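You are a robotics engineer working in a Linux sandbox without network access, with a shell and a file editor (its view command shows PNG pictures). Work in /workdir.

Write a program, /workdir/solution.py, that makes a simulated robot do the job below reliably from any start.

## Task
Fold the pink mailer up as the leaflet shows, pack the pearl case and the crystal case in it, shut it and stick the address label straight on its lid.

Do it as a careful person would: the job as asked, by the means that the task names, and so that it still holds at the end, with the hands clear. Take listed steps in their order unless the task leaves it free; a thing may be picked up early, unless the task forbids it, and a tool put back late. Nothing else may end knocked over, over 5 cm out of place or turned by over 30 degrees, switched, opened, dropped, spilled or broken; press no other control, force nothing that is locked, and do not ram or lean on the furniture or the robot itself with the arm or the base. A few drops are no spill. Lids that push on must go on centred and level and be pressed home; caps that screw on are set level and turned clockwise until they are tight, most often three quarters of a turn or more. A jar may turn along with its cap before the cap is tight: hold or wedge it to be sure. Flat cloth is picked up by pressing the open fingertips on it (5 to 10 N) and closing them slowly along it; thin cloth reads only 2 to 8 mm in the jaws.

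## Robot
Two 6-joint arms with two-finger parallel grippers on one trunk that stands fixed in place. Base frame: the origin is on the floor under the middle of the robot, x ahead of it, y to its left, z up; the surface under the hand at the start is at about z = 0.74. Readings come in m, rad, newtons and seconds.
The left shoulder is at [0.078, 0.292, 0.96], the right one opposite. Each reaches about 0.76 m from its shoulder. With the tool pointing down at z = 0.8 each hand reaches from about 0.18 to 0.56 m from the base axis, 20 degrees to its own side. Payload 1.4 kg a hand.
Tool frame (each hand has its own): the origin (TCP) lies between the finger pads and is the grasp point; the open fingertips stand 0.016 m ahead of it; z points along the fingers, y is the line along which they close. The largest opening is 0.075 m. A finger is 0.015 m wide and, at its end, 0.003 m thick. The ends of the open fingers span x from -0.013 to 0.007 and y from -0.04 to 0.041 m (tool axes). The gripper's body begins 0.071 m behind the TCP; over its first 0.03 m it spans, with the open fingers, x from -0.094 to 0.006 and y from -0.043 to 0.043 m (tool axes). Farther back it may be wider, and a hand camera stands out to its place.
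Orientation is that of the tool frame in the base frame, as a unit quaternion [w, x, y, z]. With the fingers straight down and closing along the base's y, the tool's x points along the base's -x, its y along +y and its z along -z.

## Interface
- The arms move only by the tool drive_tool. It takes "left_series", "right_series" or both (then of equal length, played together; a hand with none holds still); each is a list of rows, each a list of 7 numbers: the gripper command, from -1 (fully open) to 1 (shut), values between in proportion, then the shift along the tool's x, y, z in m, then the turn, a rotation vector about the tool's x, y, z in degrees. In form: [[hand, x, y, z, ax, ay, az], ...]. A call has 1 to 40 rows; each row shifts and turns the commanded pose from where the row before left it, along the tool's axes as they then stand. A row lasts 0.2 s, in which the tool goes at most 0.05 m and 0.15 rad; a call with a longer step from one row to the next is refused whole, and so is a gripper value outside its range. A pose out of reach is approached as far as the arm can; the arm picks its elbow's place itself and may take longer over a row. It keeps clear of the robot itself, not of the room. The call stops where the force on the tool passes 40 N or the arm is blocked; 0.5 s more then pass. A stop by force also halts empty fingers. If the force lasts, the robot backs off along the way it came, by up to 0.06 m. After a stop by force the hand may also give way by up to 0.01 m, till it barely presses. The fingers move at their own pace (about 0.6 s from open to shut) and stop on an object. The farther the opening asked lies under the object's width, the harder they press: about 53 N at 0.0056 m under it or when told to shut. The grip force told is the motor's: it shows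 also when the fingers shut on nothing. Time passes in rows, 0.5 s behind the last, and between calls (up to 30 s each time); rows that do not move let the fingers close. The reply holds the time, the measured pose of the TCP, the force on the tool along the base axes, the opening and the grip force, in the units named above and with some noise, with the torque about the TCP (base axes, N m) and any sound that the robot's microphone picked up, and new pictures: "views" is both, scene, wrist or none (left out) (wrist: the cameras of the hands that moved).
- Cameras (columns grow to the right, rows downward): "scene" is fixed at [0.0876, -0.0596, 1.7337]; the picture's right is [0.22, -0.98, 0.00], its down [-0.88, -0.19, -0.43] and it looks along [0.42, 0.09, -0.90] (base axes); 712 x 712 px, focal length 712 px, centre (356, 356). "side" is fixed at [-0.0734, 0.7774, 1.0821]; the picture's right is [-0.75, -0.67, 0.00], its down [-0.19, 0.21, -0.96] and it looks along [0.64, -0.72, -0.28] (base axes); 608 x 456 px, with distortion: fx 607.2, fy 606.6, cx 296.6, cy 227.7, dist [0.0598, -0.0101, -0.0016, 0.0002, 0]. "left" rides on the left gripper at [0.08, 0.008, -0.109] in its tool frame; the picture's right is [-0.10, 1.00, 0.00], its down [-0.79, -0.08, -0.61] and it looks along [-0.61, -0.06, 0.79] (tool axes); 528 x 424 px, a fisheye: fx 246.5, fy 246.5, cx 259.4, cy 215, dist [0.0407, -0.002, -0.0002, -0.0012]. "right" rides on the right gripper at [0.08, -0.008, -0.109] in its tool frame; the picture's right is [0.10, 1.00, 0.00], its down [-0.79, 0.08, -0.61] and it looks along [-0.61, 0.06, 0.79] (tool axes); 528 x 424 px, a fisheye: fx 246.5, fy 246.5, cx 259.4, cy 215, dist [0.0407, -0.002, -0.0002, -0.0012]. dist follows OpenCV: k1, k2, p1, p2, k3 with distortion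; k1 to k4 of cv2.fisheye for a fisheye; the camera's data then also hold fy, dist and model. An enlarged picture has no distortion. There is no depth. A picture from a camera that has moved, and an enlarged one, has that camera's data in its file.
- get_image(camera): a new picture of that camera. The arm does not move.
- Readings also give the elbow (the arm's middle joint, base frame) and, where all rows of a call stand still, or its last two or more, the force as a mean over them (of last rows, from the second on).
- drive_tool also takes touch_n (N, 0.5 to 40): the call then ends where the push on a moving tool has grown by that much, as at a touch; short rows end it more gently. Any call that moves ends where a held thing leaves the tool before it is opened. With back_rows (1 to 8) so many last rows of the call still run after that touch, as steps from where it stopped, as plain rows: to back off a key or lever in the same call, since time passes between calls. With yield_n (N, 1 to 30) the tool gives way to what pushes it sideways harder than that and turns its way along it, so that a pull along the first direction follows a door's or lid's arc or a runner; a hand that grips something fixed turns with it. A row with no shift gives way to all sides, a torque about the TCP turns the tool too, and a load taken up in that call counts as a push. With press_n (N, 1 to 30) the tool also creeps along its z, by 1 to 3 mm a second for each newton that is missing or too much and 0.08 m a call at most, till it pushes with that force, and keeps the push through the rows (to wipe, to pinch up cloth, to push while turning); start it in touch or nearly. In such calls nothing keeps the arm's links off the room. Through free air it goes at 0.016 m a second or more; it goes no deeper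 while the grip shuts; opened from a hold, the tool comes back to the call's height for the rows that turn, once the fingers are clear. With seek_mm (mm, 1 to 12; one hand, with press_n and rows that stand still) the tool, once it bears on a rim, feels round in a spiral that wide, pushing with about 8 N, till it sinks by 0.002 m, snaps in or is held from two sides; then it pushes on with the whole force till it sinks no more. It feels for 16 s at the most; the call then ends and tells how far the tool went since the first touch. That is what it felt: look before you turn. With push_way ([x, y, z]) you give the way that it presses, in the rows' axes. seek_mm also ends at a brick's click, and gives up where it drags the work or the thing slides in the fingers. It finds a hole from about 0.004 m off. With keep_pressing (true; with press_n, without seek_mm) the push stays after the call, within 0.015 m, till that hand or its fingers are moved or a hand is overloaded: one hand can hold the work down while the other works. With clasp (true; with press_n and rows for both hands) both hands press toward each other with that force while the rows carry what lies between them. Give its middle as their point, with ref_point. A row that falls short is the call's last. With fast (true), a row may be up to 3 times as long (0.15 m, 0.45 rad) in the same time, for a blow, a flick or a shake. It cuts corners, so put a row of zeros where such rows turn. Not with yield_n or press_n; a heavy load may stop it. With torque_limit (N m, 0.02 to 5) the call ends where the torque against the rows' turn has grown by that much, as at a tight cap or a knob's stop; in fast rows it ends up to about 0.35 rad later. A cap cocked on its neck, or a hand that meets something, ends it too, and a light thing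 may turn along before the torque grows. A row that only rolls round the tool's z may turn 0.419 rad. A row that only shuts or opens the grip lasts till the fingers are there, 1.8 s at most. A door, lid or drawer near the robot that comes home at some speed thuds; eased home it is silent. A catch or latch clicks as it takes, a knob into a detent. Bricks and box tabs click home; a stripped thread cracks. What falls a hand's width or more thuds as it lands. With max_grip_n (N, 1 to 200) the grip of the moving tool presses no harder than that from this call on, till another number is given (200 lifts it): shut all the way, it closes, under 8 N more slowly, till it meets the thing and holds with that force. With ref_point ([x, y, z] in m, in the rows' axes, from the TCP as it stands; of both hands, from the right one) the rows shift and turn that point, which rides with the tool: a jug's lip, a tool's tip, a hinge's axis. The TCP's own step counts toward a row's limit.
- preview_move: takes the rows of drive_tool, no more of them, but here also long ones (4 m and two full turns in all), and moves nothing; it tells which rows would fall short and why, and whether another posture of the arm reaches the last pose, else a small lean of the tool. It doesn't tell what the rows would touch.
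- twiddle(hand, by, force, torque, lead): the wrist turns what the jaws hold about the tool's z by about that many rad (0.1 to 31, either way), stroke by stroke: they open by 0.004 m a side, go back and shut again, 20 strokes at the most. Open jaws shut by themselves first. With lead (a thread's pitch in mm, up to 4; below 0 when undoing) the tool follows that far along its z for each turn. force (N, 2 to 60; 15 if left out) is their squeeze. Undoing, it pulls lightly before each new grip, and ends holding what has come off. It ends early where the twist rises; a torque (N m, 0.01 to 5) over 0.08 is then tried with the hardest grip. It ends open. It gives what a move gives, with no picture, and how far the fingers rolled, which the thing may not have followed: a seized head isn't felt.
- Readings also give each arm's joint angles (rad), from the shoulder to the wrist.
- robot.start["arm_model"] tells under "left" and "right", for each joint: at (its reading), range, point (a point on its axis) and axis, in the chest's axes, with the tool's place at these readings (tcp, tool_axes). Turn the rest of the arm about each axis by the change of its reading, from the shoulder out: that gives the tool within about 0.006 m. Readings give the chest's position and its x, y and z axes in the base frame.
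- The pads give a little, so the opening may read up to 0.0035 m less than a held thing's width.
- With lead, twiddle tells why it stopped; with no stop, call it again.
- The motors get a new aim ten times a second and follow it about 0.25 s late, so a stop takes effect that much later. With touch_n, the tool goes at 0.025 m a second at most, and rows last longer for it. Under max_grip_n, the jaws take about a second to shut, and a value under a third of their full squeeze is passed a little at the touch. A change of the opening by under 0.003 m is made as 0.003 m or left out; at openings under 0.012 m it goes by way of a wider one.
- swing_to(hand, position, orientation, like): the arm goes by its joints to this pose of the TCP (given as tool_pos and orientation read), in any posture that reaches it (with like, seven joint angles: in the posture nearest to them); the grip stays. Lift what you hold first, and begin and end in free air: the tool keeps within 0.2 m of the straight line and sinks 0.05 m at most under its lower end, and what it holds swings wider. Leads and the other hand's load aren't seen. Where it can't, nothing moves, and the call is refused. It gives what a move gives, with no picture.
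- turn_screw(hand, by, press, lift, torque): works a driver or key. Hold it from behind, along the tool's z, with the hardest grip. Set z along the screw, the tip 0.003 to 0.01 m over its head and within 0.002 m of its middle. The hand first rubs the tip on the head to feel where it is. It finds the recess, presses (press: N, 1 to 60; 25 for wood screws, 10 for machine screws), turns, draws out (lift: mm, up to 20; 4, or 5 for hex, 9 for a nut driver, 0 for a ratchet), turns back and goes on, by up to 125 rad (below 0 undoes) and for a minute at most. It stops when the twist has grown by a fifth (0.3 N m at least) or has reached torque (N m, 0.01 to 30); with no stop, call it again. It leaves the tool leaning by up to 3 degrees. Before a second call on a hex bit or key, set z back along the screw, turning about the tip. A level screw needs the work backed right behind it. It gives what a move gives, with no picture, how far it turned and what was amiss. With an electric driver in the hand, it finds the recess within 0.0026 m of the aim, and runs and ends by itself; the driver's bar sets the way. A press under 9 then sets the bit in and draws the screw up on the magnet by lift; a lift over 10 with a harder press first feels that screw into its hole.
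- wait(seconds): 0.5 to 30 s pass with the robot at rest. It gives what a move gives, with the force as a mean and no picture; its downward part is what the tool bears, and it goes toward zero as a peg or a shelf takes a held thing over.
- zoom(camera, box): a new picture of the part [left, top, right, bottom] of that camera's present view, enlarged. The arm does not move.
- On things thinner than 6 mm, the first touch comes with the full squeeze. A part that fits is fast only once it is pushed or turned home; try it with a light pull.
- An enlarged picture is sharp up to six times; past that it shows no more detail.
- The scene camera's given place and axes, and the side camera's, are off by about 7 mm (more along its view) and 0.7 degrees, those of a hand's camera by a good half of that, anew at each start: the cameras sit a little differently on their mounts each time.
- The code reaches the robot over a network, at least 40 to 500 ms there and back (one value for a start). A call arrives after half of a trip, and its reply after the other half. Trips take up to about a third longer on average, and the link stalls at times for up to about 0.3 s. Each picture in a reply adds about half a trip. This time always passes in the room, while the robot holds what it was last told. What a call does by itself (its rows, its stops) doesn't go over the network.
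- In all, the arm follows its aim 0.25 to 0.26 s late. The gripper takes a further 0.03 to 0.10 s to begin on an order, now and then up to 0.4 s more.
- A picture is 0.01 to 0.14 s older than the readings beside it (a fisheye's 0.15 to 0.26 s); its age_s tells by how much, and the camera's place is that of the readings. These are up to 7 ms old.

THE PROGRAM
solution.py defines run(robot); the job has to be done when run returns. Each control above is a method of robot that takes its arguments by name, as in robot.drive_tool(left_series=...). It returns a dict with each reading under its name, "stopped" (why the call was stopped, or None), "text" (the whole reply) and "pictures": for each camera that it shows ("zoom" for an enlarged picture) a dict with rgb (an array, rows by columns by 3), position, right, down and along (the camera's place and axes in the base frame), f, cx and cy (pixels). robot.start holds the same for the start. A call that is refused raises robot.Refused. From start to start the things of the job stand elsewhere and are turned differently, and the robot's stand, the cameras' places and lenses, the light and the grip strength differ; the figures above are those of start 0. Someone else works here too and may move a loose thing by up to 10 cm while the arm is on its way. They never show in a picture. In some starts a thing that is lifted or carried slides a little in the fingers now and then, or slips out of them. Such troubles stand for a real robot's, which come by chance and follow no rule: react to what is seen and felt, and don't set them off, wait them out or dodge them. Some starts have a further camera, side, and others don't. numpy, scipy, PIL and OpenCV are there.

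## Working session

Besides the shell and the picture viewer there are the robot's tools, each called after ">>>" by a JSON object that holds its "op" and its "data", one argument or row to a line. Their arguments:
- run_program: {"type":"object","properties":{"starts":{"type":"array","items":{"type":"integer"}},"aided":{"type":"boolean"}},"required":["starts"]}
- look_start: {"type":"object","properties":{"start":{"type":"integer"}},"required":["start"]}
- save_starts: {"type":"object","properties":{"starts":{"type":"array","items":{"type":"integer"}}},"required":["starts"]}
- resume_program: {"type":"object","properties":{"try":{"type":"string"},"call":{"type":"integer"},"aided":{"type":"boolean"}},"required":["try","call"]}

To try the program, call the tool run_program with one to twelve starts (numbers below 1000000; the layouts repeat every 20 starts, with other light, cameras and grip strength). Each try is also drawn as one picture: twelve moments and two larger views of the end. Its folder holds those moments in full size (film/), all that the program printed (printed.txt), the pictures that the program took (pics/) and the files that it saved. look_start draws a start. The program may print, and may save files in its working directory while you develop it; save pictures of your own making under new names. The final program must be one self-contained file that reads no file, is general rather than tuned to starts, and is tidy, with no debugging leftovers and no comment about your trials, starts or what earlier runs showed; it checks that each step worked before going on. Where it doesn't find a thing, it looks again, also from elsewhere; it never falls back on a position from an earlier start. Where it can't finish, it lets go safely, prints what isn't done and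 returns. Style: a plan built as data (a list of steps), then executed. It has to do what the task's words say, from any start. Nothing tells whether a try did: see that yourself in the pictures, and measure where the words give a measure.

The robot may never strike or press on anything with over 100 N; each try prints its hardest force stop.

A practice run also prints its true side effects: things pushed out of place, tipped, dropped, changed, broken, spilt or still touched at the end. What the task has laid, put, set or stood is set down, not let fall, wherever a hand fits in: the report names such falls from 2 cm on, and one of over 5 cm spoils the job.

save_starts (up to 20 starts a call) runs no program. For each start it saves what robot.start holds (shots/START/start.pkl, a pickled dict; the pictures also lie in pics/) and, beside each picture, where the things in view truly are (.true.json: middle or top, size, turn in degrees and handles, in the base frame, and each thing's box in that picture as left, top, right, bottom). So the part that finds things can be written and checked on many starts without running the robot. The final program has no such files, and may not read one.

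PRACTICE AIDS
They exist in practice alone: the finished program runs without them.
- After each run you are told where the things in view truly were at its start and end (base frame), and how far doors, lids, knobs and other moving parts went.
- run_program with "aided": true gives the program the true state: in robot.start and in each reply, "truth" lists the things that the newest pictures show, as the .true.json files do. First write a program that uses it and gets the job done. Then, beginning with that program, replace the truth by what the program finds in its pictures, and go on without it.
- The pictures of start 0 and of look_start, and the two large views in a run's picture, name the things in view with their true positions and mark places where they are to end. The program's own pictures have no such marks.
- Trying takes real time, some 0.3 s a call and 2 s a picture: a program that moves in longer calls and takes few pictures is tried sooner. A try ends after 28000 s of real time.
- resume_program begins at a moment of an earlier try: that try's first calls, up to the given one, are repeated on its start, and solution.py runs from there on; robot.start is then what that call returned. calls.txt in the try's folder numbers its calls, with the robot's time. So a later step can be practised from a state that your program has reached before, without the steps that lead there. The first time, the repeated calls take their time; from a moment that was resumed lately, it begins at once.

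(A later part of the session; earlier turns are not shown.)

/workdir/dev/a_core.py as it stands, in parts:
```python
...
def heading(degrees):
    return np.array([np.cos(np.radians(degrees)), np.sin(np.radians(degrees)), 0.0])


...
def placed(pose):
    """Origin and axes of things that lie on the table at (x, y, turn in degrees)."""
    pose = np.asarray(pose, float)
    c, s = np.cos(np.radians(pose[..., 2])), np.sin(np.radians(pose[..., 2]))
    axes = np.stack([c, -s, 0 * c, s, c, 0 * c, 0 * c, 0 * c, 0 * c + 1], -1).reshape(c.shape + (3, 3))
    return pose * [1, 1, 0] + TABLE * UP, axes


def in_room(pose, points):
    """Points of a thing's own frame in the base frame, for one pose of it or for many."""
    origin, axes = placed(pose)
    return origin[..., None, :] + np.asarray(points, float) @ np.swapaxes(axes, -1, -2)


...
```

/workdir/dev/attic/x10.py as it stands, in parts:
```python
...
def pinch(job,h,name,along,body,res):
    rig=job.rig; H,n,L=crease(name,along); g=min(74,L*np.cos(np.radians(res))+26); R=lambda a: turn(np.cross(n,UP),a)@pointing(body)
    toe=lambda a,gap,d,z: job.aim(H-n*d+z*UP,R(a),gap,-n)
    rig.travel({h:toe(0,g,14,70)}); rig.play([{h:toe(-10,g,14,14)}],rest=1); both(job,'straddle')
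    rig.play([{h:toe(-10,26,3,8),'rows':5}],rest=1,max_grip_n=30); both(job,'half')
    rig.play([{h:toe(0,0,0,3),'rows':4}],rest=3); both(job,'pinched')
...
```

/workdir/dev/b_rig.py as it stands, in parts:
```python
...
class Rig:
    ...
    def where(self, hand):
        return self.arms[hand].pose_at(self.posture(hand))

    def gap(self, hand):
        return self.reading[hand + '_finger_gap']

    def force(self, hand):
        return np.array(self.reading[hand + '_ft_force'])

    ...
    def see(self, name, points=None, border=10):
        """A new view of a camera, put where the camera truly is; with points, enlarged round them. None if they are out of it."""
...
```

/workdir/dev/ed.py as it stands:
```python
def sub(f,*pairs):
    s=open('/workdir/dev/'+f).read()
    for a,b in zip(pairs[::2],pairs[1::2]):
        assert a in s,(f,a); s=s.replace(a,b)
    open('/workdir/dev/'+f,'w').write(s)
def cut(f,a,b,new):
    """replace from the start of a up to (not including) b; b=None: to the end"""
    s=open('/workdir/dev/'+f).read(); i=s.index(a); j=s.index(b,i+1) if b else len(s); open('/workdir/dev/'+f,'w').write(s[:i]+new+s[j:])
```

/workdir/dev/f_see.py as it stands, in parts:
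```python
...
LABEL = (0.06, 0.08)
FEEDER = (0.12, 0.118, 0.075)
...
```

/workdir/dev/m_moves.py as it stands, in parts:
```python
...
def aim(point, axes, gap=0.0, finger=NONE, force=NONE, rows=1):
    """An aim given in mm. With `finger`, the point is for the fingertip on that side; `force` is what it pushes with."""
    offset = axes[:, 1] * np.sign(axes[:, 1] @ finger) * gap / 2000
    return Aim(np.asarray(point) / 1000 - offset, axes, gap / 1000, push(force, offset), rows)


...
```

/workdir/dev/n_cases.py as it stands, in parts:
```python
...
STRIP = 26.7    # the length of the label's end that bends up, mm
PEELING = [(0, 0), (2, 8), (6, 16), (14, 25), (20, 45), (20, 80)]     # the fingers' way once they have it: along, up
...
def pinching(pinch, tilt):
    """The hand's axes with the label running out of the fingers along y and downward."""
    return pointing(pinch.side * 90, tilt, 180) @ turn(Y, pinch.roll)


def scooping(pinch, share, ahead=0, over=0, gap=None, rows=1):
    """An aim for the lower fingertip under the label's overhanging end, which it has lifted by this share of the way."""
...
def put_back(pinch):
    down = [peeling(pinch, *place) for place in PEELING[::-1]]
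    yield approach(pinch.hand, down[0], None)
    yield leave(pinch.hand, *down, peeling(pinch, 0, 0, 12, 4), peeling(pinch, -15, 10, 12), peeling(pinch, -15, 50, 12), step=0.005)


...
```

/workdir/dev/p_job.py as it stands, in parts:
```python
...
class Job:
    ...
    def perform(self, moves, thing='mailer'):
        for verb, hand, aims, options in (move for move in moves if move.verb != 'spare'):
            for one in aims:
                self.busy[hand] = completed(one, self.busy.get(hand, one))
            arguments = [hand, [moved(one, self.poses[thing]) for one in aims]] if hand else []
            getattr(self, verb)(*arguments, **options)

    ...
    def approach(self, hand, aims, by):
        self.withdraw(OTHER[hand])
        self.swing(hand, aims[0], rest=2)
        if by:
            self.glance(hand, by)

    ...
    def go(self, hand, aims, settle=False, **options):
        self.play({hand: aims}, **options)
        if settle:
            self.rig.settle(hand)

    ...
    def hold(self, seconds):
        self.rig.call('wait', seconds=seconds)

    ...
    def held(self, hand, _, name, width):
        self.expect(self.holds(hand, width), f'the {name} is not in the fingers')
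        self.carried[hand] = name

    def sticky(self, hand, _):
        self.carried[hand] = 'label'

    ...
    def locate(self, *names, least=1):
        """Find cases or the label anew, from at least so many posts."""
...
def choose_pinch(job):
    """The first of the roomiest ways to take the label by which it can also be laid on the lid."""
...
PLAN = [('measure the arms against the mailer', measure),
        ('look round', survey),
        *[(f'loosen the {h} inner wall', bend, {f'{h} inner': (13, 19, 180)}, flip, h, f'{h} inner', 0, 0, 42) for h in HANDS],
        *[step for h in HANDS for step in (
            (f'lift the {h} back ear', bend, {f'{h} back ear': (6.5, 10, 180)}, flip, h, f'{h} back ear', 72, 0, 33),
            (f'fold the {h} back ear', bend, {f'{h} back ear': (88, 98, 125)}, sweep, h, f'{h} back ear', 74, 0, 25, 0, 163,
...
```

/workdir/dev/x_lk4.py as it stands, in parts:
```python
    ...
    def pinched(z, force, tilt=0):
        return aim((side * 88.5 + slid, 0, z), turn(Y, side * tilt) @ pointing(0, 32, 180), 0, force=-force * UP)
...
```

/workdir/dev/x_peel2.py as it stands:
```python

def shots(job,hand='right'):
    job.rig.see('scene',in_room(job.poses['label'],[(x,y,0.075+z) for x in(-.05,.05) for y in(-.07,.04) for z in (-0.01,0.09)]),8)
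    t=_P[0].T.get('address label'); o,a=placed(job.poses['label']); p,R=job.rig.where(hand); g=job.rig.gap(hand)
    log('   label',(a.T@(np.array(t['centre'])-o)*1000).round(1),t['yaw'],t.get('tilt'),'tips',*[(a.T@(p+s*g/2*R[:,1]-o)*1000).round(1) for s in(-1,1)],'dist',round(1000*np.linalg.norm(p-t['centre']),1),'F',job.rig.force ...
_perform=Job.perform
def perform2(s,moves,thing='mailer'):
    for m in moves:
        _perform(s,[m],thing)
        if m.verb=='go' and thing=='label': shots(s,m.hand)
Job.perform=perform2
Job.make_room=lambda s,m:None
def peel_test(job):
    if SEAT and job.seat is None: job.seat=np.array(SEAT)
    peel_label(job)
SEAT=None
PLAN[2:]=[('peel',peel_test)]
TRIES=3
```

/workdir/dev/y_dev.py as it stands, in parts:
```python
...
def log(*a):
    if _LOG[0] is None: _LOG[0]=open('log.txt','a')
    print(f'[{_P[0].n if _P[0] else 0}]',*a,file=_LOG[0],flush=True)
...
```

>>> {"op": "run_program", "data": {
  "starts": [22,24,42,44],
  "aided": true
}}

```text
start 22: the program ran to its end; ended at 183 s after 135 calls; force stops 1, the hardest at 63 N; side effects: none; picture: runs/110_start22/film.png
truly, at the start (base frame, m): pink mailer middle [0.278, -0.149, 0.741], turned -158.0 degrees; pearl case middle [0.35, 0.066, 0.748], turned -157.0 degrees; pink mailer inside top [0.279, -0.153, 0.742], turned -158.0 degrees; crystal case middle [0.565, 0.102, 0.748], turned -16.0 degrees; address label middle [0.141, -0.522, 0.815], turned -166.0 degrees; pink mailer front wall middle [0.248, -0.076, 0.741], turned to 0.0 degrees (shut 90.0, open 0.0); pink mailer left front ear middle [0.352, -0.034, 0.741], turned to -0.0 degrees (shut 90.0, open 0.0); pink mailer left outer wall middle [0.388, -0.104, 0.741], turned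 to -0.0 degrees (shut 90.0, open 0.0); pink mailer right front ear middle [0.145, -0.119, 0.741], turned to -0.0 degrees (shut 90.0, open 0.0); pink mailer left wall top middle [0.416, -0.092, 0.741], turned to 0.0 degrees (shut 90.0, open 0.0); pink mailer left inner wall middle [0.444, -0.081, 0.741], turned to 0.0 degrees (shut 90.0, open 0.0); pink mailer back wall middle [0.308, -0.223, 0.741], turned to -0.0 degrees (shut 90.0, open 0.0); pink mailer lid middle [0.337, -0.295, 0.741], turned to -0.0 degrees (shut 90.0, open 0.0); pink mailer right outer wall middle [0.167, -0.194, 0.741], turned to -0.0 degrees (shut 90.0, open 0.0); pink mailer right lid wing middle [0.243, -0.335, 0.741], turned to 0.0 degrees (shut 90.0, open 0.0); pink mailer right back ear middle [0.204, -0.263, 0.741], turned to 0.0 degrees (shut 90.0, open 0.0)
truly, at the end (base frame, m): pink mailer middle [0.278, -0.149, 0.741], turned -158.0 degrees; pearl case middle [0.35, 0.066, 0.748], turned -157.0 degrees; pink mailer inside top [0.279, -0.153, 0.742], turned -158.0 degrees; crystal case middle [0.565, 0.102, 0.748], turned -16.0 degrees; address label middle [0.149, -0.538, 0.815], turned -160.0 degrees; pink mailer tuck flap middle [0.366, -0.364, 0.741], turned to -0.0 degrees (shut 90.0, open 0.0); pink mailer lid middle [0.337, -0.295, 0.741], turned to -0.0 degrees (shut 90.0, open 0.0); pink mailer left lid wing middle [0.432, -0.257, 0.741], turned to 0.0 degrees (shut 90.0, open 0.0); pink mailer back wall middle [0.308, -0.223, 0.741], turned to -0.0 degrees (shut 90.0, open 0.0); pink mailer right lid wing middle [0.243, -0.335, 0.741], turned to 0.0 degrees (shut 90.0, open 0.0); pink mailer left back ear middle [0.411, -0.179, 0.741], turned to 0.0 degrees (shut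 90.0, open 0.0); leaflet middle [0.64, -0.322, 0.873], turned -130.0 degrees; pink mailer left front ear middle [0.352, -0.034, 0.741], turned to -0.0 degrees (shut 90.0, open 0.0); pink mailer right back ear middle [0.204, -0.263, 0.741], turned to 0.0 degrees (shut 90.0, open 0.0); pink mailer front wall middle [0.248, -0.076, 0.741], turned to 0.0 degrees (shut 90.0, open 0.0); pink mailer left outer wall middle [0.388, -0.104, 0.741], turned to -0.0 degrees (shut 90.0, open 0.0)
truly, parts that move: pink mailer front wall turns from 90 (shut) to 0 (open) degrees: 0 at the start, 0 to 0 on the way, 0 at the end; pink mailer left front ear turns from 90 (shut) to 0 (open) degrees: -0 at the start, -0 to -0 on the way, -0 at the end; pink mailer left outer wall turns from 90 (shut) to 0 (open) degrees: -0 at the start, -0 to -0 on the way, -0 at the end; pink mailer right front ear turns from 90 (shut) to 0 (open) degrees: -0 at the start, -0 to -0 on the way, -0 at the end; pink mailer left wall top turns from 90 (shut) to 0 (open) degrees: 0 at the start, 0 to 0 on the way, 0 at the end; pink mailer left inner wall turns from 90 (shut) to 0 (open) degrees: 0 at the start, 0 to 0 on the way, 0 at the end; pink mailer back wall turns from 90 (shut) to 0 (open) degrees: -0 at the start, -0 to -0 on the way, -0 at the end; pink mailer lid turns from 90 (shut) to 0 (open) degrees: -0 at the start, -0 to -0 on the way, -0 at the end

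start 24: the program ran to its end; ended at 139 s after 101 calls; force stops 0; side effects: parcel label is still touched; picture: runs/110_start24/film.png
truly, at the start (base frame, m): pink mailer middle [0.337, 0.062, 0.741], turned -176.0 degrees; pearl case middle [0.447, 0.237, 0.748], turned -33.0 degrees; pink mailer inside top [0.338, 0.058, 0.742], turned -176.0 degrees; crystal case middle [0.293, 0.25, 0.748], turned -67.0 degrees; address label middle [0.241, -0.32, 0.815], turned -83.0 degrees; pink mailer right lid wing middle [0.247, -0.104, 0.741], turned to 0.0 degrees (shut 90.0, open 0.0); pink mailer right back ear middle [0.232, -0.024, 0.741], turned to 0.0 degrees (shut 90.0, open 0.0); pink mailer lid middle [0.349, -0.095, 0.741], turned to -0.0 degrees (shut 90.0, open 0.0); pink mailer back wall middle [0.343, -0.017, 0.741], turned to -0.0 degrees (shut 90.0, open 0.0); pink mailer right outer wall middle [0.218, 0.054, 0.741], turned to -0.0 degrees (shut 90.0, open 0.0); pink mailer tuck flap middle [0.354, -0.169, 0.741], turned to -0.0 degrees (shut 90.0, open 0.0); pink mailer right wall top middle [0.188, 0.051, 0.741], turned to 0.0 degrees (shut 90.0, open 0.0); pink mailer right inner wall middle [0.159, 0.049, 0.741], turned to 0.0 degrees (shut 90.0, open 0.0); pink mailer front wall middle [0.332, 0.141, 0.741], turned to 0.0 degrees (shut 90.0, open 0.0); pink mailer left lid wing middle [0.451, -0.089, 0.741], turned to 0.0 degrees (shut 90.0, open 0.0); pink mailer left front ear middle [0.443, 0.148, 0.741], turned to -0.0 degrees (shut 90.0, open 0.0)
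truly, at the end (base frame, m): pink mailer middle [0.337, 0.062, 0.741], turned -176.0 degrees; pearl case middle [0.447, 0.237, 0.748], turned -33.0 degrees; pink mailer inside top [0.338, 0.058, 0.742], turned -176.0 degrees; crystal case middle [0.293, 0.25, 0.748], turned -67.0 degrees; address label middle [0.394, -0.188, 0.907], turned 180.0 degrees; pink mailer tuck flap middle [0.354, -0.169, 0.741], turned to -0.0 degrees (shut 90.0, open 0.0); pink mailer lid middle [0.349, -0.095, 0.741], turned to -0.0 degrees (shut 90.0, open 0.0); pink mailer left lid wing middle [0.451, -0.089, 0.741], turned to 0.0 degrees (shut 90.0, open 0.0); label feeder middle [0.284, -0.315, 0.777], turned -83.0 degrees; pink mailer front wall middle [0.332, 0.141, 0.741], turned to 0.0 degrees (shut 90.0, open 0.0); pink mailer right lid wing middle [0.247, -0.104, 0.741], turned to 0.0 degrees (shut 90.0, open 0.0); pink mailer back wall middle [0.343, -0.017, 0.741], turned to -0.0 degrees (shut 90.0, open 0.0); pink mailer left back ear middle [0.455, -0.007, 0.741], turned to 0.0 degrees (shut 90.0, open 0.0); pink mailer right front ear middle [0.22, 0.132, 0.741], turned to -0.0 degrees (shut 90.0, open 0.0); pink mailer left front ear middle [0.443, 0.148, 0.741], turned to -0.0 degrees (shut 90.0, open 0.0); pink mailer right back ear middle [0.232, -0.024, 0.741], turned to 0.0 degrees (shut 90.0, open 0.0)
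truly, parts that move: pink mailer right lid wing turns from 90 (shut) to 0 (open) degrees: 0 at the start, 0 to 0 on the way, 0 at the end; pink mailer right back ear turns from 90 (shut) to 0 (open) degrees: 0 at the start, 0 to 0 on the way, 0 at the end; pink mailer lid turns from 90 (shut) to 0 (open) degrees: -0 at the start, -0 to -0 on the way, -0 at the end; pink mailer back wall turns from 90 (shut) to 0 (open) degrees: -0 at the start, -0 to -0 on the way, -0 at the end; pink mailer right outer wall turns from 90 (shut) to 0 (open) degrees: -0 at the start, -0 to -0 on the way, -0 at the end; pink mailer tuck flap turns from 90 (shut) to 0 (open) degrees: -0 at the start, -0 to -0 on the way, -0 at the end; pink mailer right wall top turns from 90 (shut) to 0 (open) degrees: 0 at the start, 0 to 0 on the way, 0 at the end; pink mailer right inner wall turns from 90 (shut) to 0 (open) degrees: 0 at the start, 0 to 0 on the way, 0 at the end

start 42: the program ran to its end; ended at 176 s after 118 calls; force stops 1, the hardest at 40 N; side effects: none; picture: runs/110_start42/film.png
truly, at the start (base frame, m): pink mailer middle [0.278, -0.149, 0.741], turned -158.0 degrees; pearl case middle [0.35, 0.066, 0.748], turned -157.0 degrees; pink mailer inside top [0.279, -0.153, 0.742], turned -158.0 degrees; crystal case middle [0.565, 0.102, 0.748], turned -16.0 degrees; address label middle [0.141, -0.522, 0.815], turned -166.0 degrees; pink mailer lid middle [0.337, -0.295, 0.741], turned to -0.0 degrees (shut 90.0, open 0.0); pink mailer right lid wing middle [0.243, -0.335, 0.741], turned to 0.0 degrees (shut 90.0, open 0.0); pink mailer tuck flap middle [0.366, -0.364, 0.741], turned to -0.0 degrees (shut 90.0, open 0.0); pink mailer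 back wall middle [0.308, -0.223, 0.741], turned to -0.0 degrees (shut 90.0, open 0.0); pink mailer right back ear middle [0.204, -0.263, 0.741], turned to 0.0 degrees (shut 90.0, open 0.0); pink mailer front wall middle [0.248, -0.076, 0.741], turned to 0.0 degrees (shut 90.0, open 0.0); pink mailer left front ear middle [0.352, -0.034, 0.741], turned to -0.0 degrees (shut 90.0, open 0.0); pink mailer left lid wing middle [0.432, -0.257, 0.741], turned to 0.0 degrees (shut 90.0, open 0.0); pink mailer left back ear middle [0.411, -0.179, 0.741], turned to 0.0 degrees (shut 90.0, open 0.0); pink mailer right outer wall middle [0.167, -0.194, 0.741], turned to -0.0 degrees (shut 90.0, open 0.0); pink mailer left outer wall middle [0.388, -0.104, 0.741], turned to -0.0 degrees (shut 90.0, open 0.0)
truly, at the end (base frame, m): pink mailer middle [0.278, -0.149, 0.741], turned -158.0 degrees; pearl case middle [0.35, 0.066, 0.748], turned -157.0 degrees; pink mailer inside top [0.279, -0.153, 0.742], turned -158.0 degrees; crystal case middle [0.565, 0.102, 0.748], turned -16.0 degrees; address label middle [0.149, -0.534, 0.815], turned -158.0 degrees; pink mailer lid middle [0.337, -0.295, 0.741], turned to -0.0 degrees (shut 90.0, open 0.0); pink mailer back wall middle [0.308, -0.223, 0.741], turned to -0.0 degrees (shut 90.0, open 0.0); pink mailer left lid wing middle [0.432, -0.257, 0.741], turned to 0.0 degrees (shut 90.0, open 0.0); pink mailer left back ear middle [0.411, -0.179, 0.741], turned to 0.0 degrees (shut 90.0, open 0.0); pink mailer tuck flap middle [0.366, -0.364, 0.741], turned to -0.0 degrees (shut 90.0, open 0.0); pink mailer right lid wing middle [0.243, -0.335, 0.741], turned to 0.0 degrees (shut 90.0, open 0.0); pink mailer right back ear middle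 [0.204, -0.263, 0.741], turned to 0.0 degrees (shut 90.0, open 0.0); pink mailer left outer wall middle [0.388, -0.104, 0.741], turned to -0.0 degrees (shut 90.0, open 0.0); pink mailer left wall top middle [0.416, -0.092, 0.741], turned to 0.0 degrees (shut 90.0, open 0.0); pink mailer right outer wall middle [0.167, -0.194, 0.741], turned to -0.0 degrees (shut 90.0, open 0.0); pink mailer left inner wall middle [0.444, -0.081, 0.741], turned to 0.0 degrees (shut 90.0, open 0.0)
truly, parts that move: pink mailer lid turns from 90 (shut) to 0 (open) degrees: -0 at the start, -0 to -0 on the way, -0 at the end; pink mailer right lid wing turns from 90 (shut) to 0 (open) degrees: 0 at the start, 0 to 0 on the way, 0 at the end; pink mailer tuck flap turns from 90 (shut) to 0 (open) degrees: -0 at the start, -0 to -0 on the way, -0 at the end; pink mailer back wall turns from 90 (shut) to 0 (open) degrees: -0 at the start, -0 to -0 on the way, -0 at the end; pink mailer right back ear turns from 90 (shut) to 0 (open) degrees: 0 at the start, 0 to 0 on the way, 0 at the end; pink mailer front wall turns from 90 (shut) to 0 (open) degrees: 0 at the start, 0 to 0 on the way, 0 at the end; pink mailer left front ear turns from 90 (shut) to 0 (open) degrees: -0 at the start, -0 to -0 on the way, -0 at the end; pink mailer left lid wing turns from 90 (shut) to 0 (open) degrees: 0 at the start, 0 to 0 on the way, 0 at the end

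start 44: the program ran to its end; ended at 146 s after 117 calls; force stops 0; side effects: none; picture: runs/110_start44/film.png
truly, at the start (base frame, m): pink mailer middle [0.337, 0.062, 0.741], turned -176.0 degrees; pearl case middle [0.447, 0.237, 0.748], turned -33.0 degrees; pink mailer inside top [0.338, 0.058, 0.742], turned -176.0 degrees; crystal case middle [0.293, 0.25, 0.748], turned -67.0 degrees; address label middle [0.241, -0.32, 0.815], turned -83.0 degrees; pink mailer front wall middle [0.332, 0.141, 0.741], turned to 0.0 degrees (shut 90.0, open 0.0); pink mailer right lid wing middle [0.247, -0.104, 0.741], turned to 0.0 degrees (shut 90.0, open 0.0); pink mailer right back ear middle [0.232, -0.024, 0.741], turned to 0.0 degrees (shut 90.0, open 0.0); pink mailer lid middle [0.349, -0.095, 0.741], turned to -0.0 degrees (shut 90.0, open 0.0); pink mailer left front ear middle [0.443, 0.148, 0.741], turned to -0.0 degrees (shut 90.0, open 0.0); pink mailer right front ear middle [0.22, 0.132, 0.741], turned to -0.0 degrees (shut 90.0, open 0.0); pink mailer back wall middle [0.343, -0.017, 0.741], turned to -0.0 degrees (shut 90.0, open 0.0); pink mailer tuck flap middle [0.354, -0.17, 0.741], turned to -0.0 degrees (shut 90.0, open 0.0); pink mailer right outer wall middle [0.218, 0.054, 0.741], turned to -0.0 degrees (shut 90.0, open 0.0); pink mailer right wall top middle [0.188, 0.051, 0.741], turned to 0.0 degrees (shut 90.0, open 0.0); pink mailer right inner wall middle [0.159, 0.049, 0.741], turned to 0.0 degrees (shut 90.0, open 0.0)
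truly, at the end (base frame, m): pink mailer middle [0.337, 0.062, 0.741], turned -176.0 degrees; pearl case middle [0.447, 0.237, 0.748], turned -33.0 degrees; pink mailer inside top [0.338, 0.058, 0.742], turned -176.0 degrees; crystal case middle [0.293, 0.25, 0.748], turned -67.0 degrees; address label middle [0.254, -0.319, 0.815], turned -84.0 degrees; label feeder middle [0.284, -0.315, 0.777], turned -83.0 degrees; pink mailer tuck flap middle [0.354, -0.17, 0.741], turned to -0.0 degrees (shut 90.0, open 0.0); pink mailer front wall middle [0.332, 0.141, 0.741], turned to 0.0 degrees (shut 90.0, open 0.0); pink mailer left front ear middle [0.443, 0.148, 0.741], turned to -0.0 degrees (shut 90.0, open 0.0); pink mailer lid middle [0.349, -0.095, 0.741], turned to -0.0 degrees (shut 90.0, open 0.0); pink mailer right lid wing middle [0.247, -0.104, 0.741], turned to 0.0 degrees (shut 90.0, open 0.0); pink mailer right front ear middle [0.22, 0.132, 0.741], turned to -0.0 degrees (shut 90.0, open 0.0); pink mailer left lid wing middle [0.451, -0.089, 0.741], turned to 0.0 degrees (shut 90.0, open 0.0); pink mailer left outer wall middle [0.457, 0.071, 0.741], turned to -0.0 degrees (shut 90.0, open 0.0); pink mailer left wall top middle [0.487, 0.073, 0.741], turned to 0.0 degrees (shut 90.0, open 0.0); pink mailer back wall middle [0.343, -0.017, 0.741], turned to -0.0 degrees (shut 90.0, open 0.0)
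truly, parts that move: pink mailer front wall turns from 90 (shut) to 0 (open) degrees: 0 at the start, 0 to 0 on the way, 0 at the end; pink mailer right lid wing turns from 90 (shut) to 0 (open) degrees: 0 at the start, 0 to 0 on the way, 0 at the end; pink mailer right back ear turns from 90 (shut) to 0 (open) degrees: 0 at the start, 0 to 0 on the way, 0 at the end; pink mailer lid turns from 90 (shut) to 0 (open) degrees: -0 at the start, -0 to -0 on the way, -0 at the end; pink mailer left front ear turns from 90 (shut) to 0 (open) degrees: -0 at the start, -0 to -0 on the way, -0 at the end; pink mailer right front ear turns from 90 (shut) to 0 (open) degrees: -0 at the start, -0 to -0 on the way, -0 at the end; pink mailer back wall turns from 90 (shut) to 0 (open) degrees: -0 at the start, -0 to -0 on the way, -0 at the end; pink mailer tuck flap turns from 90 (shut) to 0 (open) degrees: -0 at the start, -0 to -0 on the way, -0 at the end
```

```bash
cd /workdir/dev; for d in /workdir/runs/110_*; do echo $d; awk '/=== step 2/{f=1} f' $d/log.txt | grep -v "   \. " | cut -c1-170; done
```

```text
/workdir/runs/110_start22
[73] === step 2 peel cpu 8
[78]   at label n4 e0,5,-0.5 q0.90
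[78]   pinch Pinch(hand='right', side=1, tilt=9, roll=0) 0.005
[81]   gR 3.7,5.3,0.0 q0.85
[83]    label [ 1.3  4.8 75. ] -166.0 0 tips [-0.2 31.5 77.3] [ -0.3 -42.5  65.4] dist 11.0 F [-0.3 -0.1  0.9]
[85]    label [ 1.3  4.8 75. ] -166.0 0 tips [-0.5 33.7 77. ] [ -0.6 -40.4  65.2] dist 9.2 F [-0.1  1.   0. ]
[87]    label [ 1.8  6.8 83. ] -166.0 0 tips [-1.3 40.7 90.6] [ -1.4 -33.4  79. ] dist 4.7 F [0.1 0.3 0.3]
[92]    label [ 2.   7.7 85. ] -166.0 0 tips [-0.1 38.6 92.9] [ -0.2 -31.6  81.7] dist 5.3 F [ 0.1 -0.2 -0.7]
[93]   !! ['stopped in row 15 (right hand): the force on the tool passed its limit at 63 N (the readings are from after the stop); the commanded pose is now the measured 
[93]   TROUBLE a hand was stopped: stopped in row 15 (right hand): the force on the tool passed its limit at 63 N (the readings are from after the stop); the commanded po
[100]   look 277,-147,-158 d0,-0,0 e-1,2,0.1 q0.82 
[103]   note left on feeder 0.91
[103]   TROUBLE the label is still on its feeder
[107]   look 277,-147,-158 d0,0,0 e-1,2,0.1 q0.82 
[113]   at label n4 e1,5,-1.1 q0.90
[113]   pinch Pinch(hand='right', side=1, tilt=9, roll=0) 0.005
[116]   gR 5.3,5.2,0.0 q0.84
[121]    label [ 3.   4.2 75. ] -157.0 0 tips [-0.4 32.  76.8] [ -0.2 -42.1  65.3] dist 10.6 F [ 0.3 -0.7  0.4]
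[123]    label [ 3.   4.2 75. ] -157.0 0 tips [-0.2 34.8 76.9] [ -0.2 -39.4  65.4] dist 8.2 F [0.  0.3 0.2]
[125]    label [ 2.2  7.7 84. ] -157.0 39 tips [-0.1 41.4 90.7] [ -0.2 -32.7  79.3] dist 4.3 F [ 0.   0.2 -0.5]
[127]    label [ 2.2  7.7 84. ] -157.0 40 tips [-0.2 37.9 91.4] [ -0.2 -32.4  80.7] dist 6.0 F [ 0.2 -1.2  0.9]
[129]    label [ 4.7 21.9 75. ] -160.0 0 tips [ -1.4 -34.   81.7] [ -1.4 -34.   81.7] dist 56.6 F [ 0.  -0.3  1. ]
[131]    label [ 4.7 21.9 75. ] -160.0 0 tips [  0.3 -15.1 160.4] [  0.3 -15.1 160.4] dist 93.2 F [ 0.   0.4 -0.1]
[135]   note left on feeder 0.91
[135]   TROUBLE the label is still on its feeder
[135] GIVEN UP
/workdir/runs/110_start24
[71] === step 2 peel cpu 9
[76]   at label n4 e-0,3,-1.1 q0.83
[76]   pinch Pinch(hand='right', side=1, tilt=9, roll=-15) -0.011243434207910418
[79]   gR 5.8,-0.6,0.0 q0.71
[84]    label [ 3.1 -0.1 75. ] -83.0 0 tips [-0.  32.1 78. ] [ -0.  -41.8  66.2] dist 6.4 F [ 0.6 -0.3 -0.7]
[86]    label [ 3.1 -0.1 75. ] -83.0 0 tips [-0.8 34.5 77.4] [ -0.7 -39.4  66.1] dist 5.6 F [-1.2  0.8 -0.4]
[88]    label [ 2.4  3.  85. ] -83.0 0 tips [-0.1 42.  91.5] [ -0.1 -31.9  80.3] dist 3.4 F [ 0.4 -0.4 -0.7]
[93]    label [ 2.4  3.  85. ] -83.0 0 tips [ 0.2 38.9 92.3] [  0.1 -31.8  81. ] dist 2.9 F [-0.1 -0.2 -0.5]
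[95]    label [ 3.2  9.9 89. ] -83.0 0 tips [  0.8 -18.9  85.7] [  0.8 -19.1  85.7] dist 29.2 F [0.8 1.7 8.3]
[97]    label [  3.3  -8.2 137. ] -84.0 82 tips [ -0.  -10.9 160.9] [ -0.  -11.1 160.9] dist 24.3 F [0.4 1.1 0.4]
[101]   note left on feeder 0.17
[101] END OK
/workdir/runs/110_start42
[75] === step 2 peel cpu 8
[80]   at label n4 e0,4,-0.2 q0.88
[80]   pinch Pinch(hand='right', side=1, tilt=9, roll=0) 0.005
[83]   gR 3.1,4.3,0.0 q0.84
[88]    label [ 1.2  4.1 75. ] -166.0 0 tips [ 0.4 32.  77.8] [  0.4 -42.   65.8] dist 9.7 F [ 0.6 -0.1 -0.1]
[90]    label [ 1.2  4.1 75. ] -166.0 0 tips [-0.1 34.  78. ] [ -0.1 -40.   66. ] dist 7.8 F [ 0.1  0.5 -0.5]
[92]    label [ 1.7  6.1 84. ] -166.0 0 tips [-0.1 41.2 90.4] [ -0.3 -32.9  78.9] dist 2.7 F [ 0.   0.3 -0.4]
[97]    label [ 1.9  7.  84. ] -166.0 0 tips [ 0.8 38.1 91.8] [  0.6 -32.   80.7] dist 4.7 F [0.8 0.2 0.2]
[98]   !! ['stopped in row 9 (right hand): the force on the tool passed its limit at 40 N (the readings are from after the stop); the commanded pose is now the measured o
[98]   TROUBLE a hand was stopped: stopped in row 9 (right hand): the force on the tool passed its limit at 40 N (the readings are from after the stop); the commanded pos
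[105]   look 276,-147,-158 d0,-0,-0 e-2,2,0.0 q0.83 
[108]   note left on feeder 0.88
[108]   TROUBLE the label is still on its feeder
[112]   look 276,-147,-158 d-0,0,-0 e-2,2,0.0 q0.83 
[118]   at label n4 e1,4,-0.1 q0.88
[118]   TROUBLE the label has slipped back on its feeder
[118] GIVEN UP
/workdir/runs/110_start44
[71] === step 2 peel cpu 9
[76]   at label n4 e0,2,-0.6 q0.90
[76]   pinch Pinch(hand='right', side=1, tilt=9, roll=-15) -0.010543146561162963
[79]   gR 5.4,-0.9,0.0 q0.73
[82]    label [ 2.3 -0.5 75. ] -83.0 0 tips [-0.3 31.7 77.1] [  0.  -42.3  65.6] dist 6.4 F [-0.3  0.2  0.3]
[84]    label [ 2.3 -0.5 75. ] -83.0 0 tips [-0.4 35.  77.5] [  0.  -39.1  66.2] dist 4.3 F [-0.7 -1.   0.5]
[86]    label [ 2.6  2.4 84. ] -83.0 0 tips [ 0.7 41.8 89.5] [  0.9 -32.2  78.1] dist 3.0 F [ 0.5 -0.1 -0.1]
[89]    label [ 1.6  2.5 86. ] -83.0 8 tips [ 0.2 37.9 92.1] [  0.5 -32.1  81.1] dist 1.5 F [-0.5  0.3 -0.5]
[91]    label [ 2.7 12.5 75. ] -84.0 0 tips [ -1.3 -32.1  81.6] [ -1.3 -32.5  81.5] dist 45.4 F [ 0.4  0.2 -0.1]
[93]    label [ 2.7 12.5 75. ] -84.0 0 tips [ -1.1 -12.5 160.4] [ -1.1 -12.9 160.4] dist 89.1 F [-0.9  0.5 -0.4]
[97]   note left on feeder 0.73
[97]   TROUBLE the label is still on its feeder
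[101]   look 337,61,-176 d0,-0,0 e0,-1,-0.0 q0.86 
[106]   at label n4 e0,2,-0.0 q0.90
[106]   TROUBLE the label has slipped back on its feeder
[112]   look 337,61,-176 d-0,0,-0 e0,-1,-0.0 q0.85 
[117]   at label n4 e0,3,-0.2 q0.88
[117]   TROUBLE the label has slipped back on its feeder
[117] GIVEN UP
```

```bash
cd /workdir/dev; sed -n '/^def pinching/,/^def stick/p' snaps/f/n_cases.py; awk '/=== step 21/{f=1} f{print} /TROUBLE/{if(f) exit}' /workdir/runs/101_start44/log.txt | cut -c1-170; for d in /workdir/runs/*; do if grep -q "pinch Pinch" $d/log.txt 2>/dev/null; then echo $(basename $d) $(grep -h "pinch Pinch\|left on feeder" $d/log.txt | sed 's/.*side=/s/; s/).*//; s/.*feeder/f/' | head -4 | tr '\n' ' '); fi; done
```

```text
def pinching(pinch, tilt):
    """The hand's axes with the label running out of the fingers along y and downward."""
    return pointing(pinch.side * 90, tilt, 180) @ turn(Y, pinch.roll)


def on_feeder(pinch, along, height, gap=0, behind=9, short=0, rows=1):
    """An aim for the lower fingertip, so far behind and short of a point that is given from the label's overhanging end."""
    point = np.array([0, along - 500 * LABEL[1], 1000 * FEEDER[2] + height]) + turn(X, pinch.tilt) @ [0, -short, behind]
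    return aim(point, pinching(pinch, pinch.tilt), gap, -Y, rows=rows)


def peel(pinch):
    """Scoop up the end that overhangs the feeder, pinch it and draw the label off."""
    def scooping(angle, ahead, over=0):
        along, height = STRIP * (X - heading(angle))[:2] * [1, -1]
        return on_feeder(pinch, along + ahead, height + over, gap, -under, rows=2)

    def slowly(*aims, rest=2, **options):
        return go(pinch.hand, *aims, step=0.005, rest=rest, **options)

    slope, back = np.radians(pinch.tilt), 3 - pinch.tilt / 2
    gap = min(17 / np.sin(slope), 75)
    under = min(gap * np.sin(slope) - 2.5, 12) / np.cos(slope)
    yield approach(pinch.hand, scooping(0, back - 2, 45), 'label')
    yield go(pinch.hand, scooping(0, back - 2), rest=1, settle=True)
    yield slowly(scooping(0, 0))
    yield sticky(pinch.hand)
    yield slowly(scooping(4, 2), *[scooping(angle, 3) for angle in np.linspace(10, 62 - pinch.tilt, 5)])
    yield slowly(*[on_feeder(pinch, *PEELING[0], narrower, short=10) for narrower in np.arange(20, gap + 1, 5)[::-1]])
    yield slowly(on_feeder(pinch, *PEELING[0]), rest=5, max_grip_n=30)
    yield held(pinch.hand, 'label', 0)
    yield slowly(*[on_feeder(pinch, *place) for place in PEELING])


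def put_back(pinch):
    down = [on_feeder(pinch, *place) for place in PEELING[::-1]]
    yield approach(pinch.hand, down[0], None)
    yield leave(pinch.hand, *down, on_feeder(pinch, *PEELING[0], 10, rows=4), on_feeder(pinch, *PEELING[0], 10, 50), step=0.005)


def stick(pinch):
[645] === step 21 peel the label off its feeder cpu 101
[650]   at label n4 e1,2,-0.4 q0.91
[650]   pinch Pinch(hand='right', side=1, tilt=9, roll=-15) -0.009804221673018431
[653]   gR 5.0,-1.6,0.0 q0.70
[657]     . r R 319,-186,71 e 0,-2,-0 F -0.7,-0.6,0.5 g75  | box -1,1,1 0 t0 
[658]     . r R 318,-183,72 e -0,-2,0 F 0.4,-0.5,-0.2 g75  | box -1,1,1 0 t0 
[659]     . r R 316,-170,93 e -1,-2,0 F 0.7,-0.6,-0.1 g75  | box -1,1,1 0 t0 
[660]     . r R 321,-196,84 e 1,-2,0 F -0.6,0.8,0.0 g20  | box -1,1,1 0 t0 
[661]     . r R 320,-196,85 e 0,-2,1 F -0.2,0.8,-0.1 g0  | box -1,1,1 0 t0 
[662]     . r R 318,-179,163 e -0,-4,-0 F -0.5,-0.3,-1.3 g0  | box -1,1,1 0 t0 
[666]   note left on feeder 0.59
[666]   TROUBLE the label is still on its feeder
066_start15 s1, tilt=35, roll=0
067_start25 s1, tilt=35, roll=0 s1, tilt=35, roll=0 f 0.0
067_start26 s1, tilt=35, roll=0 f 0.04
067_start29 s-1, tilt=35, roll=0 f 0.02
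073_start33 s-1, tilt=35, roll=0 f 0.0
073_start36 s1, tilt=35, roll=0 f 0.06
077_start37 s1, tilt=35, roll=0 f 0.0
080_start21 s1, tilt=35, roll=0 f 0.0
080_start28 s1, tilt=35, roll=0 f 0.0
080_start37 s1, tilt=35, roll=0 f 0.0
080_start38 s1, tilt=35, roll=0 f 0.03
083_start30 s-1, tilt=22, roll=0
083_start32 s-1, tilt=35, roll=0 f 0.0
091_start22 s1, swing=75, tilt=8, roll=0 f 0.9 s1, swing=75, tilt=8, roll=0 f 0.9
092_start22 s1, swing=75, tilt=8, roll=0
094_start30 s-1, tilt=35, roll=20, swing=0
095_start24 s-1, tilt=13, roll=14, swing=50
099_start24 s1, tilt=9, roll=-15
100_start24 s1, tilt=9, roll=-15
101_start42 s1, tilt=9, roll=0 f 0.0
101_start44 s1, tilt=9, roll=-15 f 0.59 s-1, tilt=35, roll=20 s-1, tilt=35, roll=20
101_start50 s-1, tilt=35, roll=20 f 0.11
101_start51 s-1, tilt=35, roll=0 f 0.01
101_start52 s-1, tilt=35, roll=0 f 0.0
102_start44 s1, tilt=9, roll=-15
106_start44 s1, tilt=9, roll=-15
107_start22 s1, tilt=9, roll=0
108_start30 s-1, tilt=35, roll=20
109_start22 f 0.91 s1, tilt=9, roll=0 s1, tilt=9, roll=0 s1, tilt=9, roll=0
110_start22 s1, tilt=9, roll=0 f 0.91 s1, tilt=9, roll=0 f 0.91
110_start24 s1, tilt=9, roll=-15 f 0.17
110_start42 s1, tilt=9, roll=0 f 0.88
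110_start44 s1, tilt=9, roll=-15 f 0.73
```

```bash
cd /workdir/dev; cat > x_peel3.py <<'E'

def shots(job,hand='right',tag=''):
    job.rig.see('side',in_room(job.poses['label'],[(x,y,0.075+z) for x in(-.03,.03) for y in(-.05,.04) for z in (-0.01,0.035)]),4)
    t=_P[0].T.get('address label'); o,a=placed(job.poses['label']); p,R=job.rig.where(hand); g=job.rig.gap(hand)
    log('   label',tag,(a.T@(np.array(t['centre'])-o)*1000).round(1),t['yaw'],t.get('tilt'),'tips',*[(a.T@(p+s*g/2*R[:,1]-o)*1000).round(1) for s in(-1,1)],'e',(a.T@(p-job.rig.aim[hand].tip)*1000).round(1),'dist',round(1000*np.linalg.norm(p-t['centre']),1),'F',a.T@job.rig.force(hand))
def peel_test(job):
    job.locate('label'); job.seat=job.poses['label']; pinch=job.pinch=choose_pinch(job); top=33-0.23*pinch.tilt; h=pinch.hand
    P=lambda *m: job.perform(m,'label')
    back=1-pinch.tilt/2
    P(approach(h, scooping(pinch, 0, back, 45), 'label'),go(h, scooping(pinch, 0, back), rest=1, settle=True),go(h,scooping(pinch, 0, rows=2),step=.005,rest=2),sticky(h))
    P(go(h,*[scooping(pinch,a/top,min(2+a/8,3),rows=2) for a in (4,10,20,30,40)],step=.005,rest=2)); shots(job,tag=40)
    for a in (50,57,64,71,78,85,92):
        P(go(h,scooping(pinch,a/top,2,rows=3),step=.005,rest=2)); shots(job,tag=a)
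    job.hold(5); shots(job)
PLAN[2:]=[('peel',peel_test)]
TRIES=1
E
./bld -r 101_start44 2 x_peel3.py
```

```text
resume: try 101_start44 call 71
built 160705
```

>>> {"op": "resume_program", "data": {
  "try": "101_start44",
  "call": 71,
  "aided": true
}}

```text
start 44: the program ran to its end; ended at 133 s after 31 calls; force stops 0; side effects: parcel label is still touched; picture: runs/111_start44/film.png
truly, at the start (base frame, m): pink mailer middle [0.337, 0.062, 0.741], turned -176.0 degrees; pearl case middle [0.447, 0.237, 0.748], turned -33.0 degrees; pink mailer inside top [0.338, 0.058, 0.742], turned -176.0 degrees; crystal case middle [0.293, 0.25, 0.748], turned -67.0 degrees; address label middle [0.241, -0.32, 0.815], turned -83.0 degrees; pink mailer front wall middle [0.332, 0.141, 0.741], turned to 0.0 degrees (shut 90.0, open 0.0); pink mailer right lid wing middle [0.247, -0.104, 0.741], turned to 0.0 degrees (shut 90.0, open 0.0); pink mailer right back ear middle [0.232, -0.024, 0.741], turned to 0.0 degrees (shut 90.0, open 0.0); pink mailer lid middle [0.349, -0.095, 0.741], turned to -0.0 degrees (shut 90.0, open 0.0); pink mailer left front ear middle [0.443, 0.148, 0.741], turned to -0.0 degrees (shut 90.0, open 0.0); pink mailer right front ear middle [0.22, 0.132, 0.741], turned to -0.0 degrees (shut 90.0, open 0.0); pink mailer back wall middle [0.343, -0.017, 0.741], turned to -0.0 degrees (shut 90.0, open 0.0); pink mailer tuck flap middle [0.354, -0.17, 0.741], turned to -0.0 degrees (shut 90.0, open 0.0); pink mailer right outer wall middle [0.218, 0.054, 0.741], turned to -0.0 degrees (shut 90.0, open 0.0); pink mailer right wall top middle [0.188, 0.051, 0.741], turned to 0.0 degrees (shut 90.0, open 0.0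); pink mailer right inner wall middle [0.159, 0.049, 0.741], turned to 0.0 degrees (shut 90.0, open 0.0)
truly, at the end (base frame, m): pink mailer middle [0.337, 0.062, 0.741], turned -176.0 degrees; pearl case middle [0.447, 0.237, 0.748], turned -33.0 degrees; pink mailer inside top [0.338, 0.058, 0.742], turned -176.0 degrees; crystal case middle [0.293, 0.25, 0.748], turned -67.0 degrees; address label middle [0.254, -0.318, 0.828], turned -83.0 degrees; label feeder middle [0.284, -0.315, 0.777], turned -83.0 degrees; pink mailer tuck flap middle [0.354, -0.17, 0.741], turned to -0.0 degrees (shut 90.0, open 0.0); pink mailer right lid wing middle [0.247, -0.104, 0.741], turned to 0.0 degrees (shut 90.0, open 0.0); pink mailer front wall middle [0.332, 0.141, 0.741], turned to 0.0 degrees (shut 90.0, open 0.0); pink mailer lid middle [0.349, -0.095, 0.741], turned to -0.0 degrees (shut 90.0, open 0.0); pink mailer right front ear middle [0.22, 0.132, 0.741], turned to -0.0 degrees (shut 90.0, open 0.0); pink mailer left front ear middle [0.443, 0.148, 0.741], turned to -0.0 degrees (shut 90.0, open 0.0); pink mailer left lid wing middle [0.451, -0.089, 0.741], turned to 0.0 degrees (shut 90.0, open 0.0); pink mailer right back ear middle [0.232, -0.024, 0.741], turned to 0.0 degrees (shut 90.0, open 0.0); pink mailer back wall middle [0.343, -0.017, 0.741], turned to -0.0 degrees (shut 90.0, open 0.0); pink mailer right outer wall middle [0.218, 0.054, 0.741], turned to -0.0 degrees (shut 90.0, open 0.0)
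truly, parts that move: pink mailer front wall turns from 90 (shut) to 0 (open) degrees: 0 at the start, 0 to 0 on the way, 0 at the end; pink mailer right lid wing turns from 90 (shut) to 0 (open) degrees: 0 at the start, 0 to 0 on the way, 0 at the end; pink mailer right back ear turns from 90 (shut) to 0 (open) degrees: 0 at the start, 0 to 0 on the way, 0 at the end; pink mailer lid turns from 90 (shut) to 0 (open) degrees: -0 at the start, -0 to -0 on the way, -0 at the end; pink mailer left front ear turns from 90 (shut) to 0 (open) degrees: -0 at the start, -0 to -0 on the way, -0 at the end; pink mailer right front ear turns from 90 (shut) to 0 (open) degrees: -0 at the start, -0 to -0 on the way, -0 at the end; pink mailer back wall turns from 90 (shut) to 0 (open) degrees: -0 at the start, -0 to -0 on the way, -0 at the end; pink mailer tuck flap turns from 90 (shut) to 0 (open) degrees: -0 at the start, -0 to -0 on the way, -0 at the end
```

```bash
cd /workdir/dev; grep -v "   \. " /workdir/runs/111_start44/log.txt | cut -c1-200; ./mont 111 4 380 zoom >/dev/null; ls /workdir/runs/111_start44/pics/*zoom.png | wc -l
```

```text
[71] === step 2 peel cpu 0
[76]   at label n4 e1,2,-0.8 q0.84
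[76]   pinch Pinch(hand='right', side=1, tilt=9, roll=-15) -0.009994860458568965
[79]   gR 5.3,-1.5,0.0 q0.70
[86]    label 40 [ 1.9  3.9 86. ] -83.0 0 tips [ 0.8 44.8 95.1] [  0.6 -29.2  83.8] e [0.7 0.1 0.6] dist 5.3 F [ 1.3032 -0.0405  0.3   ]
[88]    label 50 [ 2.   4.9 87. ] -83.0 0 tips [ 0.7 47.3 97.9] [  0.5 -26.8  86.6] e [0.6 0.2 0.2] dist 7.6 F [-0.5509 -0.4433  0.2   ]
[90]    label 57 [ 2.1  5.9 88. ] -83.0 0 tips [ 1.3 50.  99.9] [  1.1 -24.   88.6] e [1.2 0.4 0.2] dist 9.5 F [-0.3761  0.2419 -0.4   ]
[92]    label 64 [ 2.3  7.9 88. ] -83.0 0 tips [  1.   52.7 101.3] [  1.  -21.4  90.1] e [1.  0.2 0.1] dist 11.0 F [-0.5161 -1.0505  0.8   ]
[94]    label 71 [ 2.4  8.9 89. ] -83.0 0 tips [  2.   55.9 102.7] [  1.7 -18.2  91.5] e [1.8 0.4 0.2] dist 12.9 F [-0.1102 -0.0887 -0.2   ]
[96]    label 78 [ 1.6 11.  89. ] -83.0 0 tips [  0.7  59.2 103.7] [  0.6 -14.9  92.5] e [0.6 0.5 0.3] dist 14.4 F [ 0.0133 -0.8061  0.2   ]
[98]    label 85 [ 1.8 12.  89. ] -83.0 0 tips [  0.2  61.6 103.8] [  0.  -12.5  92.7] e [ 0.1 -0.3  0. ] dist 15.7 F [0.2419 0.3761 0.1   ]
[100]    label 92 [ 1.8 12.  88. ] -83.0 0 tips [  0.3  64.9 103.7] [-0.1 -9.2 92.8] e [ 0.1 -0.2 -0. ] dist 19.0 F [-0.0621 -1.502  -0.2   ]
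[102]    label  [ 1.8 12.  88. ] -83.0 0 tips [  0.2  65.1 103.8] [ 0.  -9.  92.9] e [ 0.1 -0.   0.1] dist 19.2 F [ 0.2014 -0.9271  0.1   ]
[102] END OK
10
```

View /workdir/view/m.png

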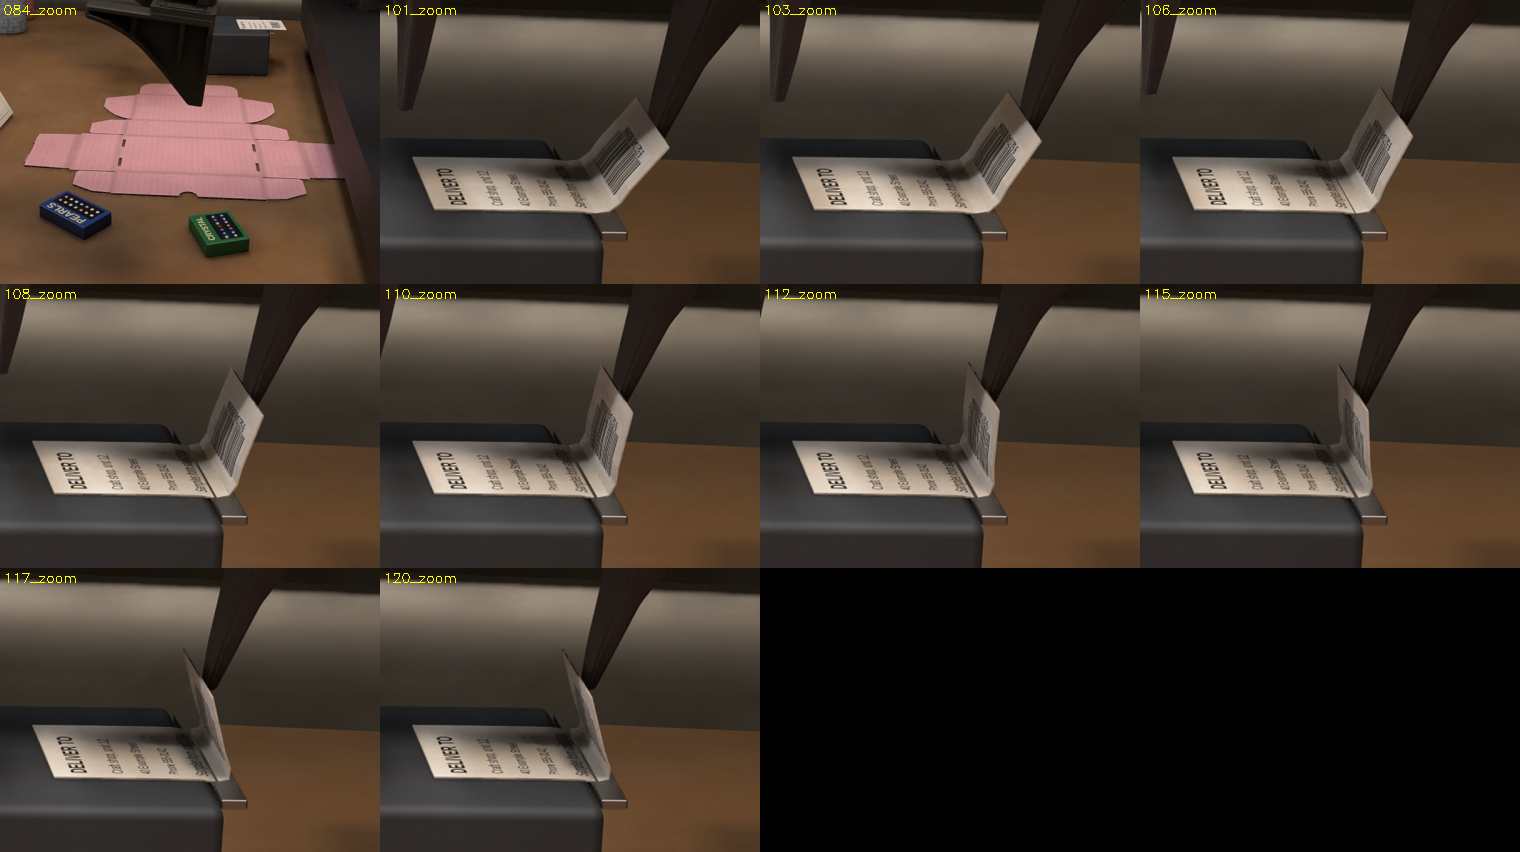

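```bash
cd /workdir/dev; python3 - <<'E'
import sys; sys.path.insert(0,'/workdir/dev')
from ed import *
cut('n_cases.py','def scooping(','def put_back(','''def scooping(pinch, angle, ahead=0, over=0, gap=None, rows=1):
    """An aim for the lower fingertip under the label's overhanging end, which it has bent up by this angle."""
    slope, (out, rise, _) = np.radians(pinch.tilt), STRIP * heading(angle)
    widest = min(17 / np.sin(slope), 75)
    height = min(rise, 20) - min(widest * np.sin(slope) - 2.5, 12)
    point = (0, STRIP - out + (rise - height) * np.tan(slope) + ahead - 500 * LABEL[1], 1000 * FEEDER[2] + height + over)
    return aim(point, pinching(pinch, pinch.tilt), widest if gap is None else gap, -Y, rows=rows)


def peeling(pinch, along, height, gap=0, rows=1):
    """An aim from where the end is pinched. By then it lies along the finger, for edge on it would be jolted off its feeder."""
    return scooping(pinch, 80 - pinch.tilt, 1 + along, height, gap, rows)


def peel(pinch):
    """Scoop up the end that overhangs the feeder, pinch it and draw the label off."""
    def slowly(*aims, rest=2, **options):
        return go(pinch.hand, *aims, step=0.005, rest=rest, **options)

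    back = 1 - pinch.tilt / 2
    yield approach(pinch.hand, scooping(pinch, 0, back, 45), 'label')
    yield go(pinch.hand, scooping(pinch, 0, back), rest=1, settle=True)
    yield slowly(scooping(pinch, 0, rows=2))
    yield sticky(pinch.hand)
    yield slowly(*[scooping(pinch, angle, 2 + (angle > 4), rows=2) for angle in np.linspace(4, 80 - pinch.tilt, 9)])
    yield slowly(*[peeling(pinch, 0, 0, gap) for gap in np.arange(0, 1000 * scooping(pinch, 0).gap + 1, 5)[::-1]], rest=4, max_grip_n=30)
    yield held(pinch.hand, 'label', 0)
    yield slowly(*[peeling(pinch, *place) for place in PEELING])


''')
E
./bld x_peel2.py
```

```text
built 131537
```

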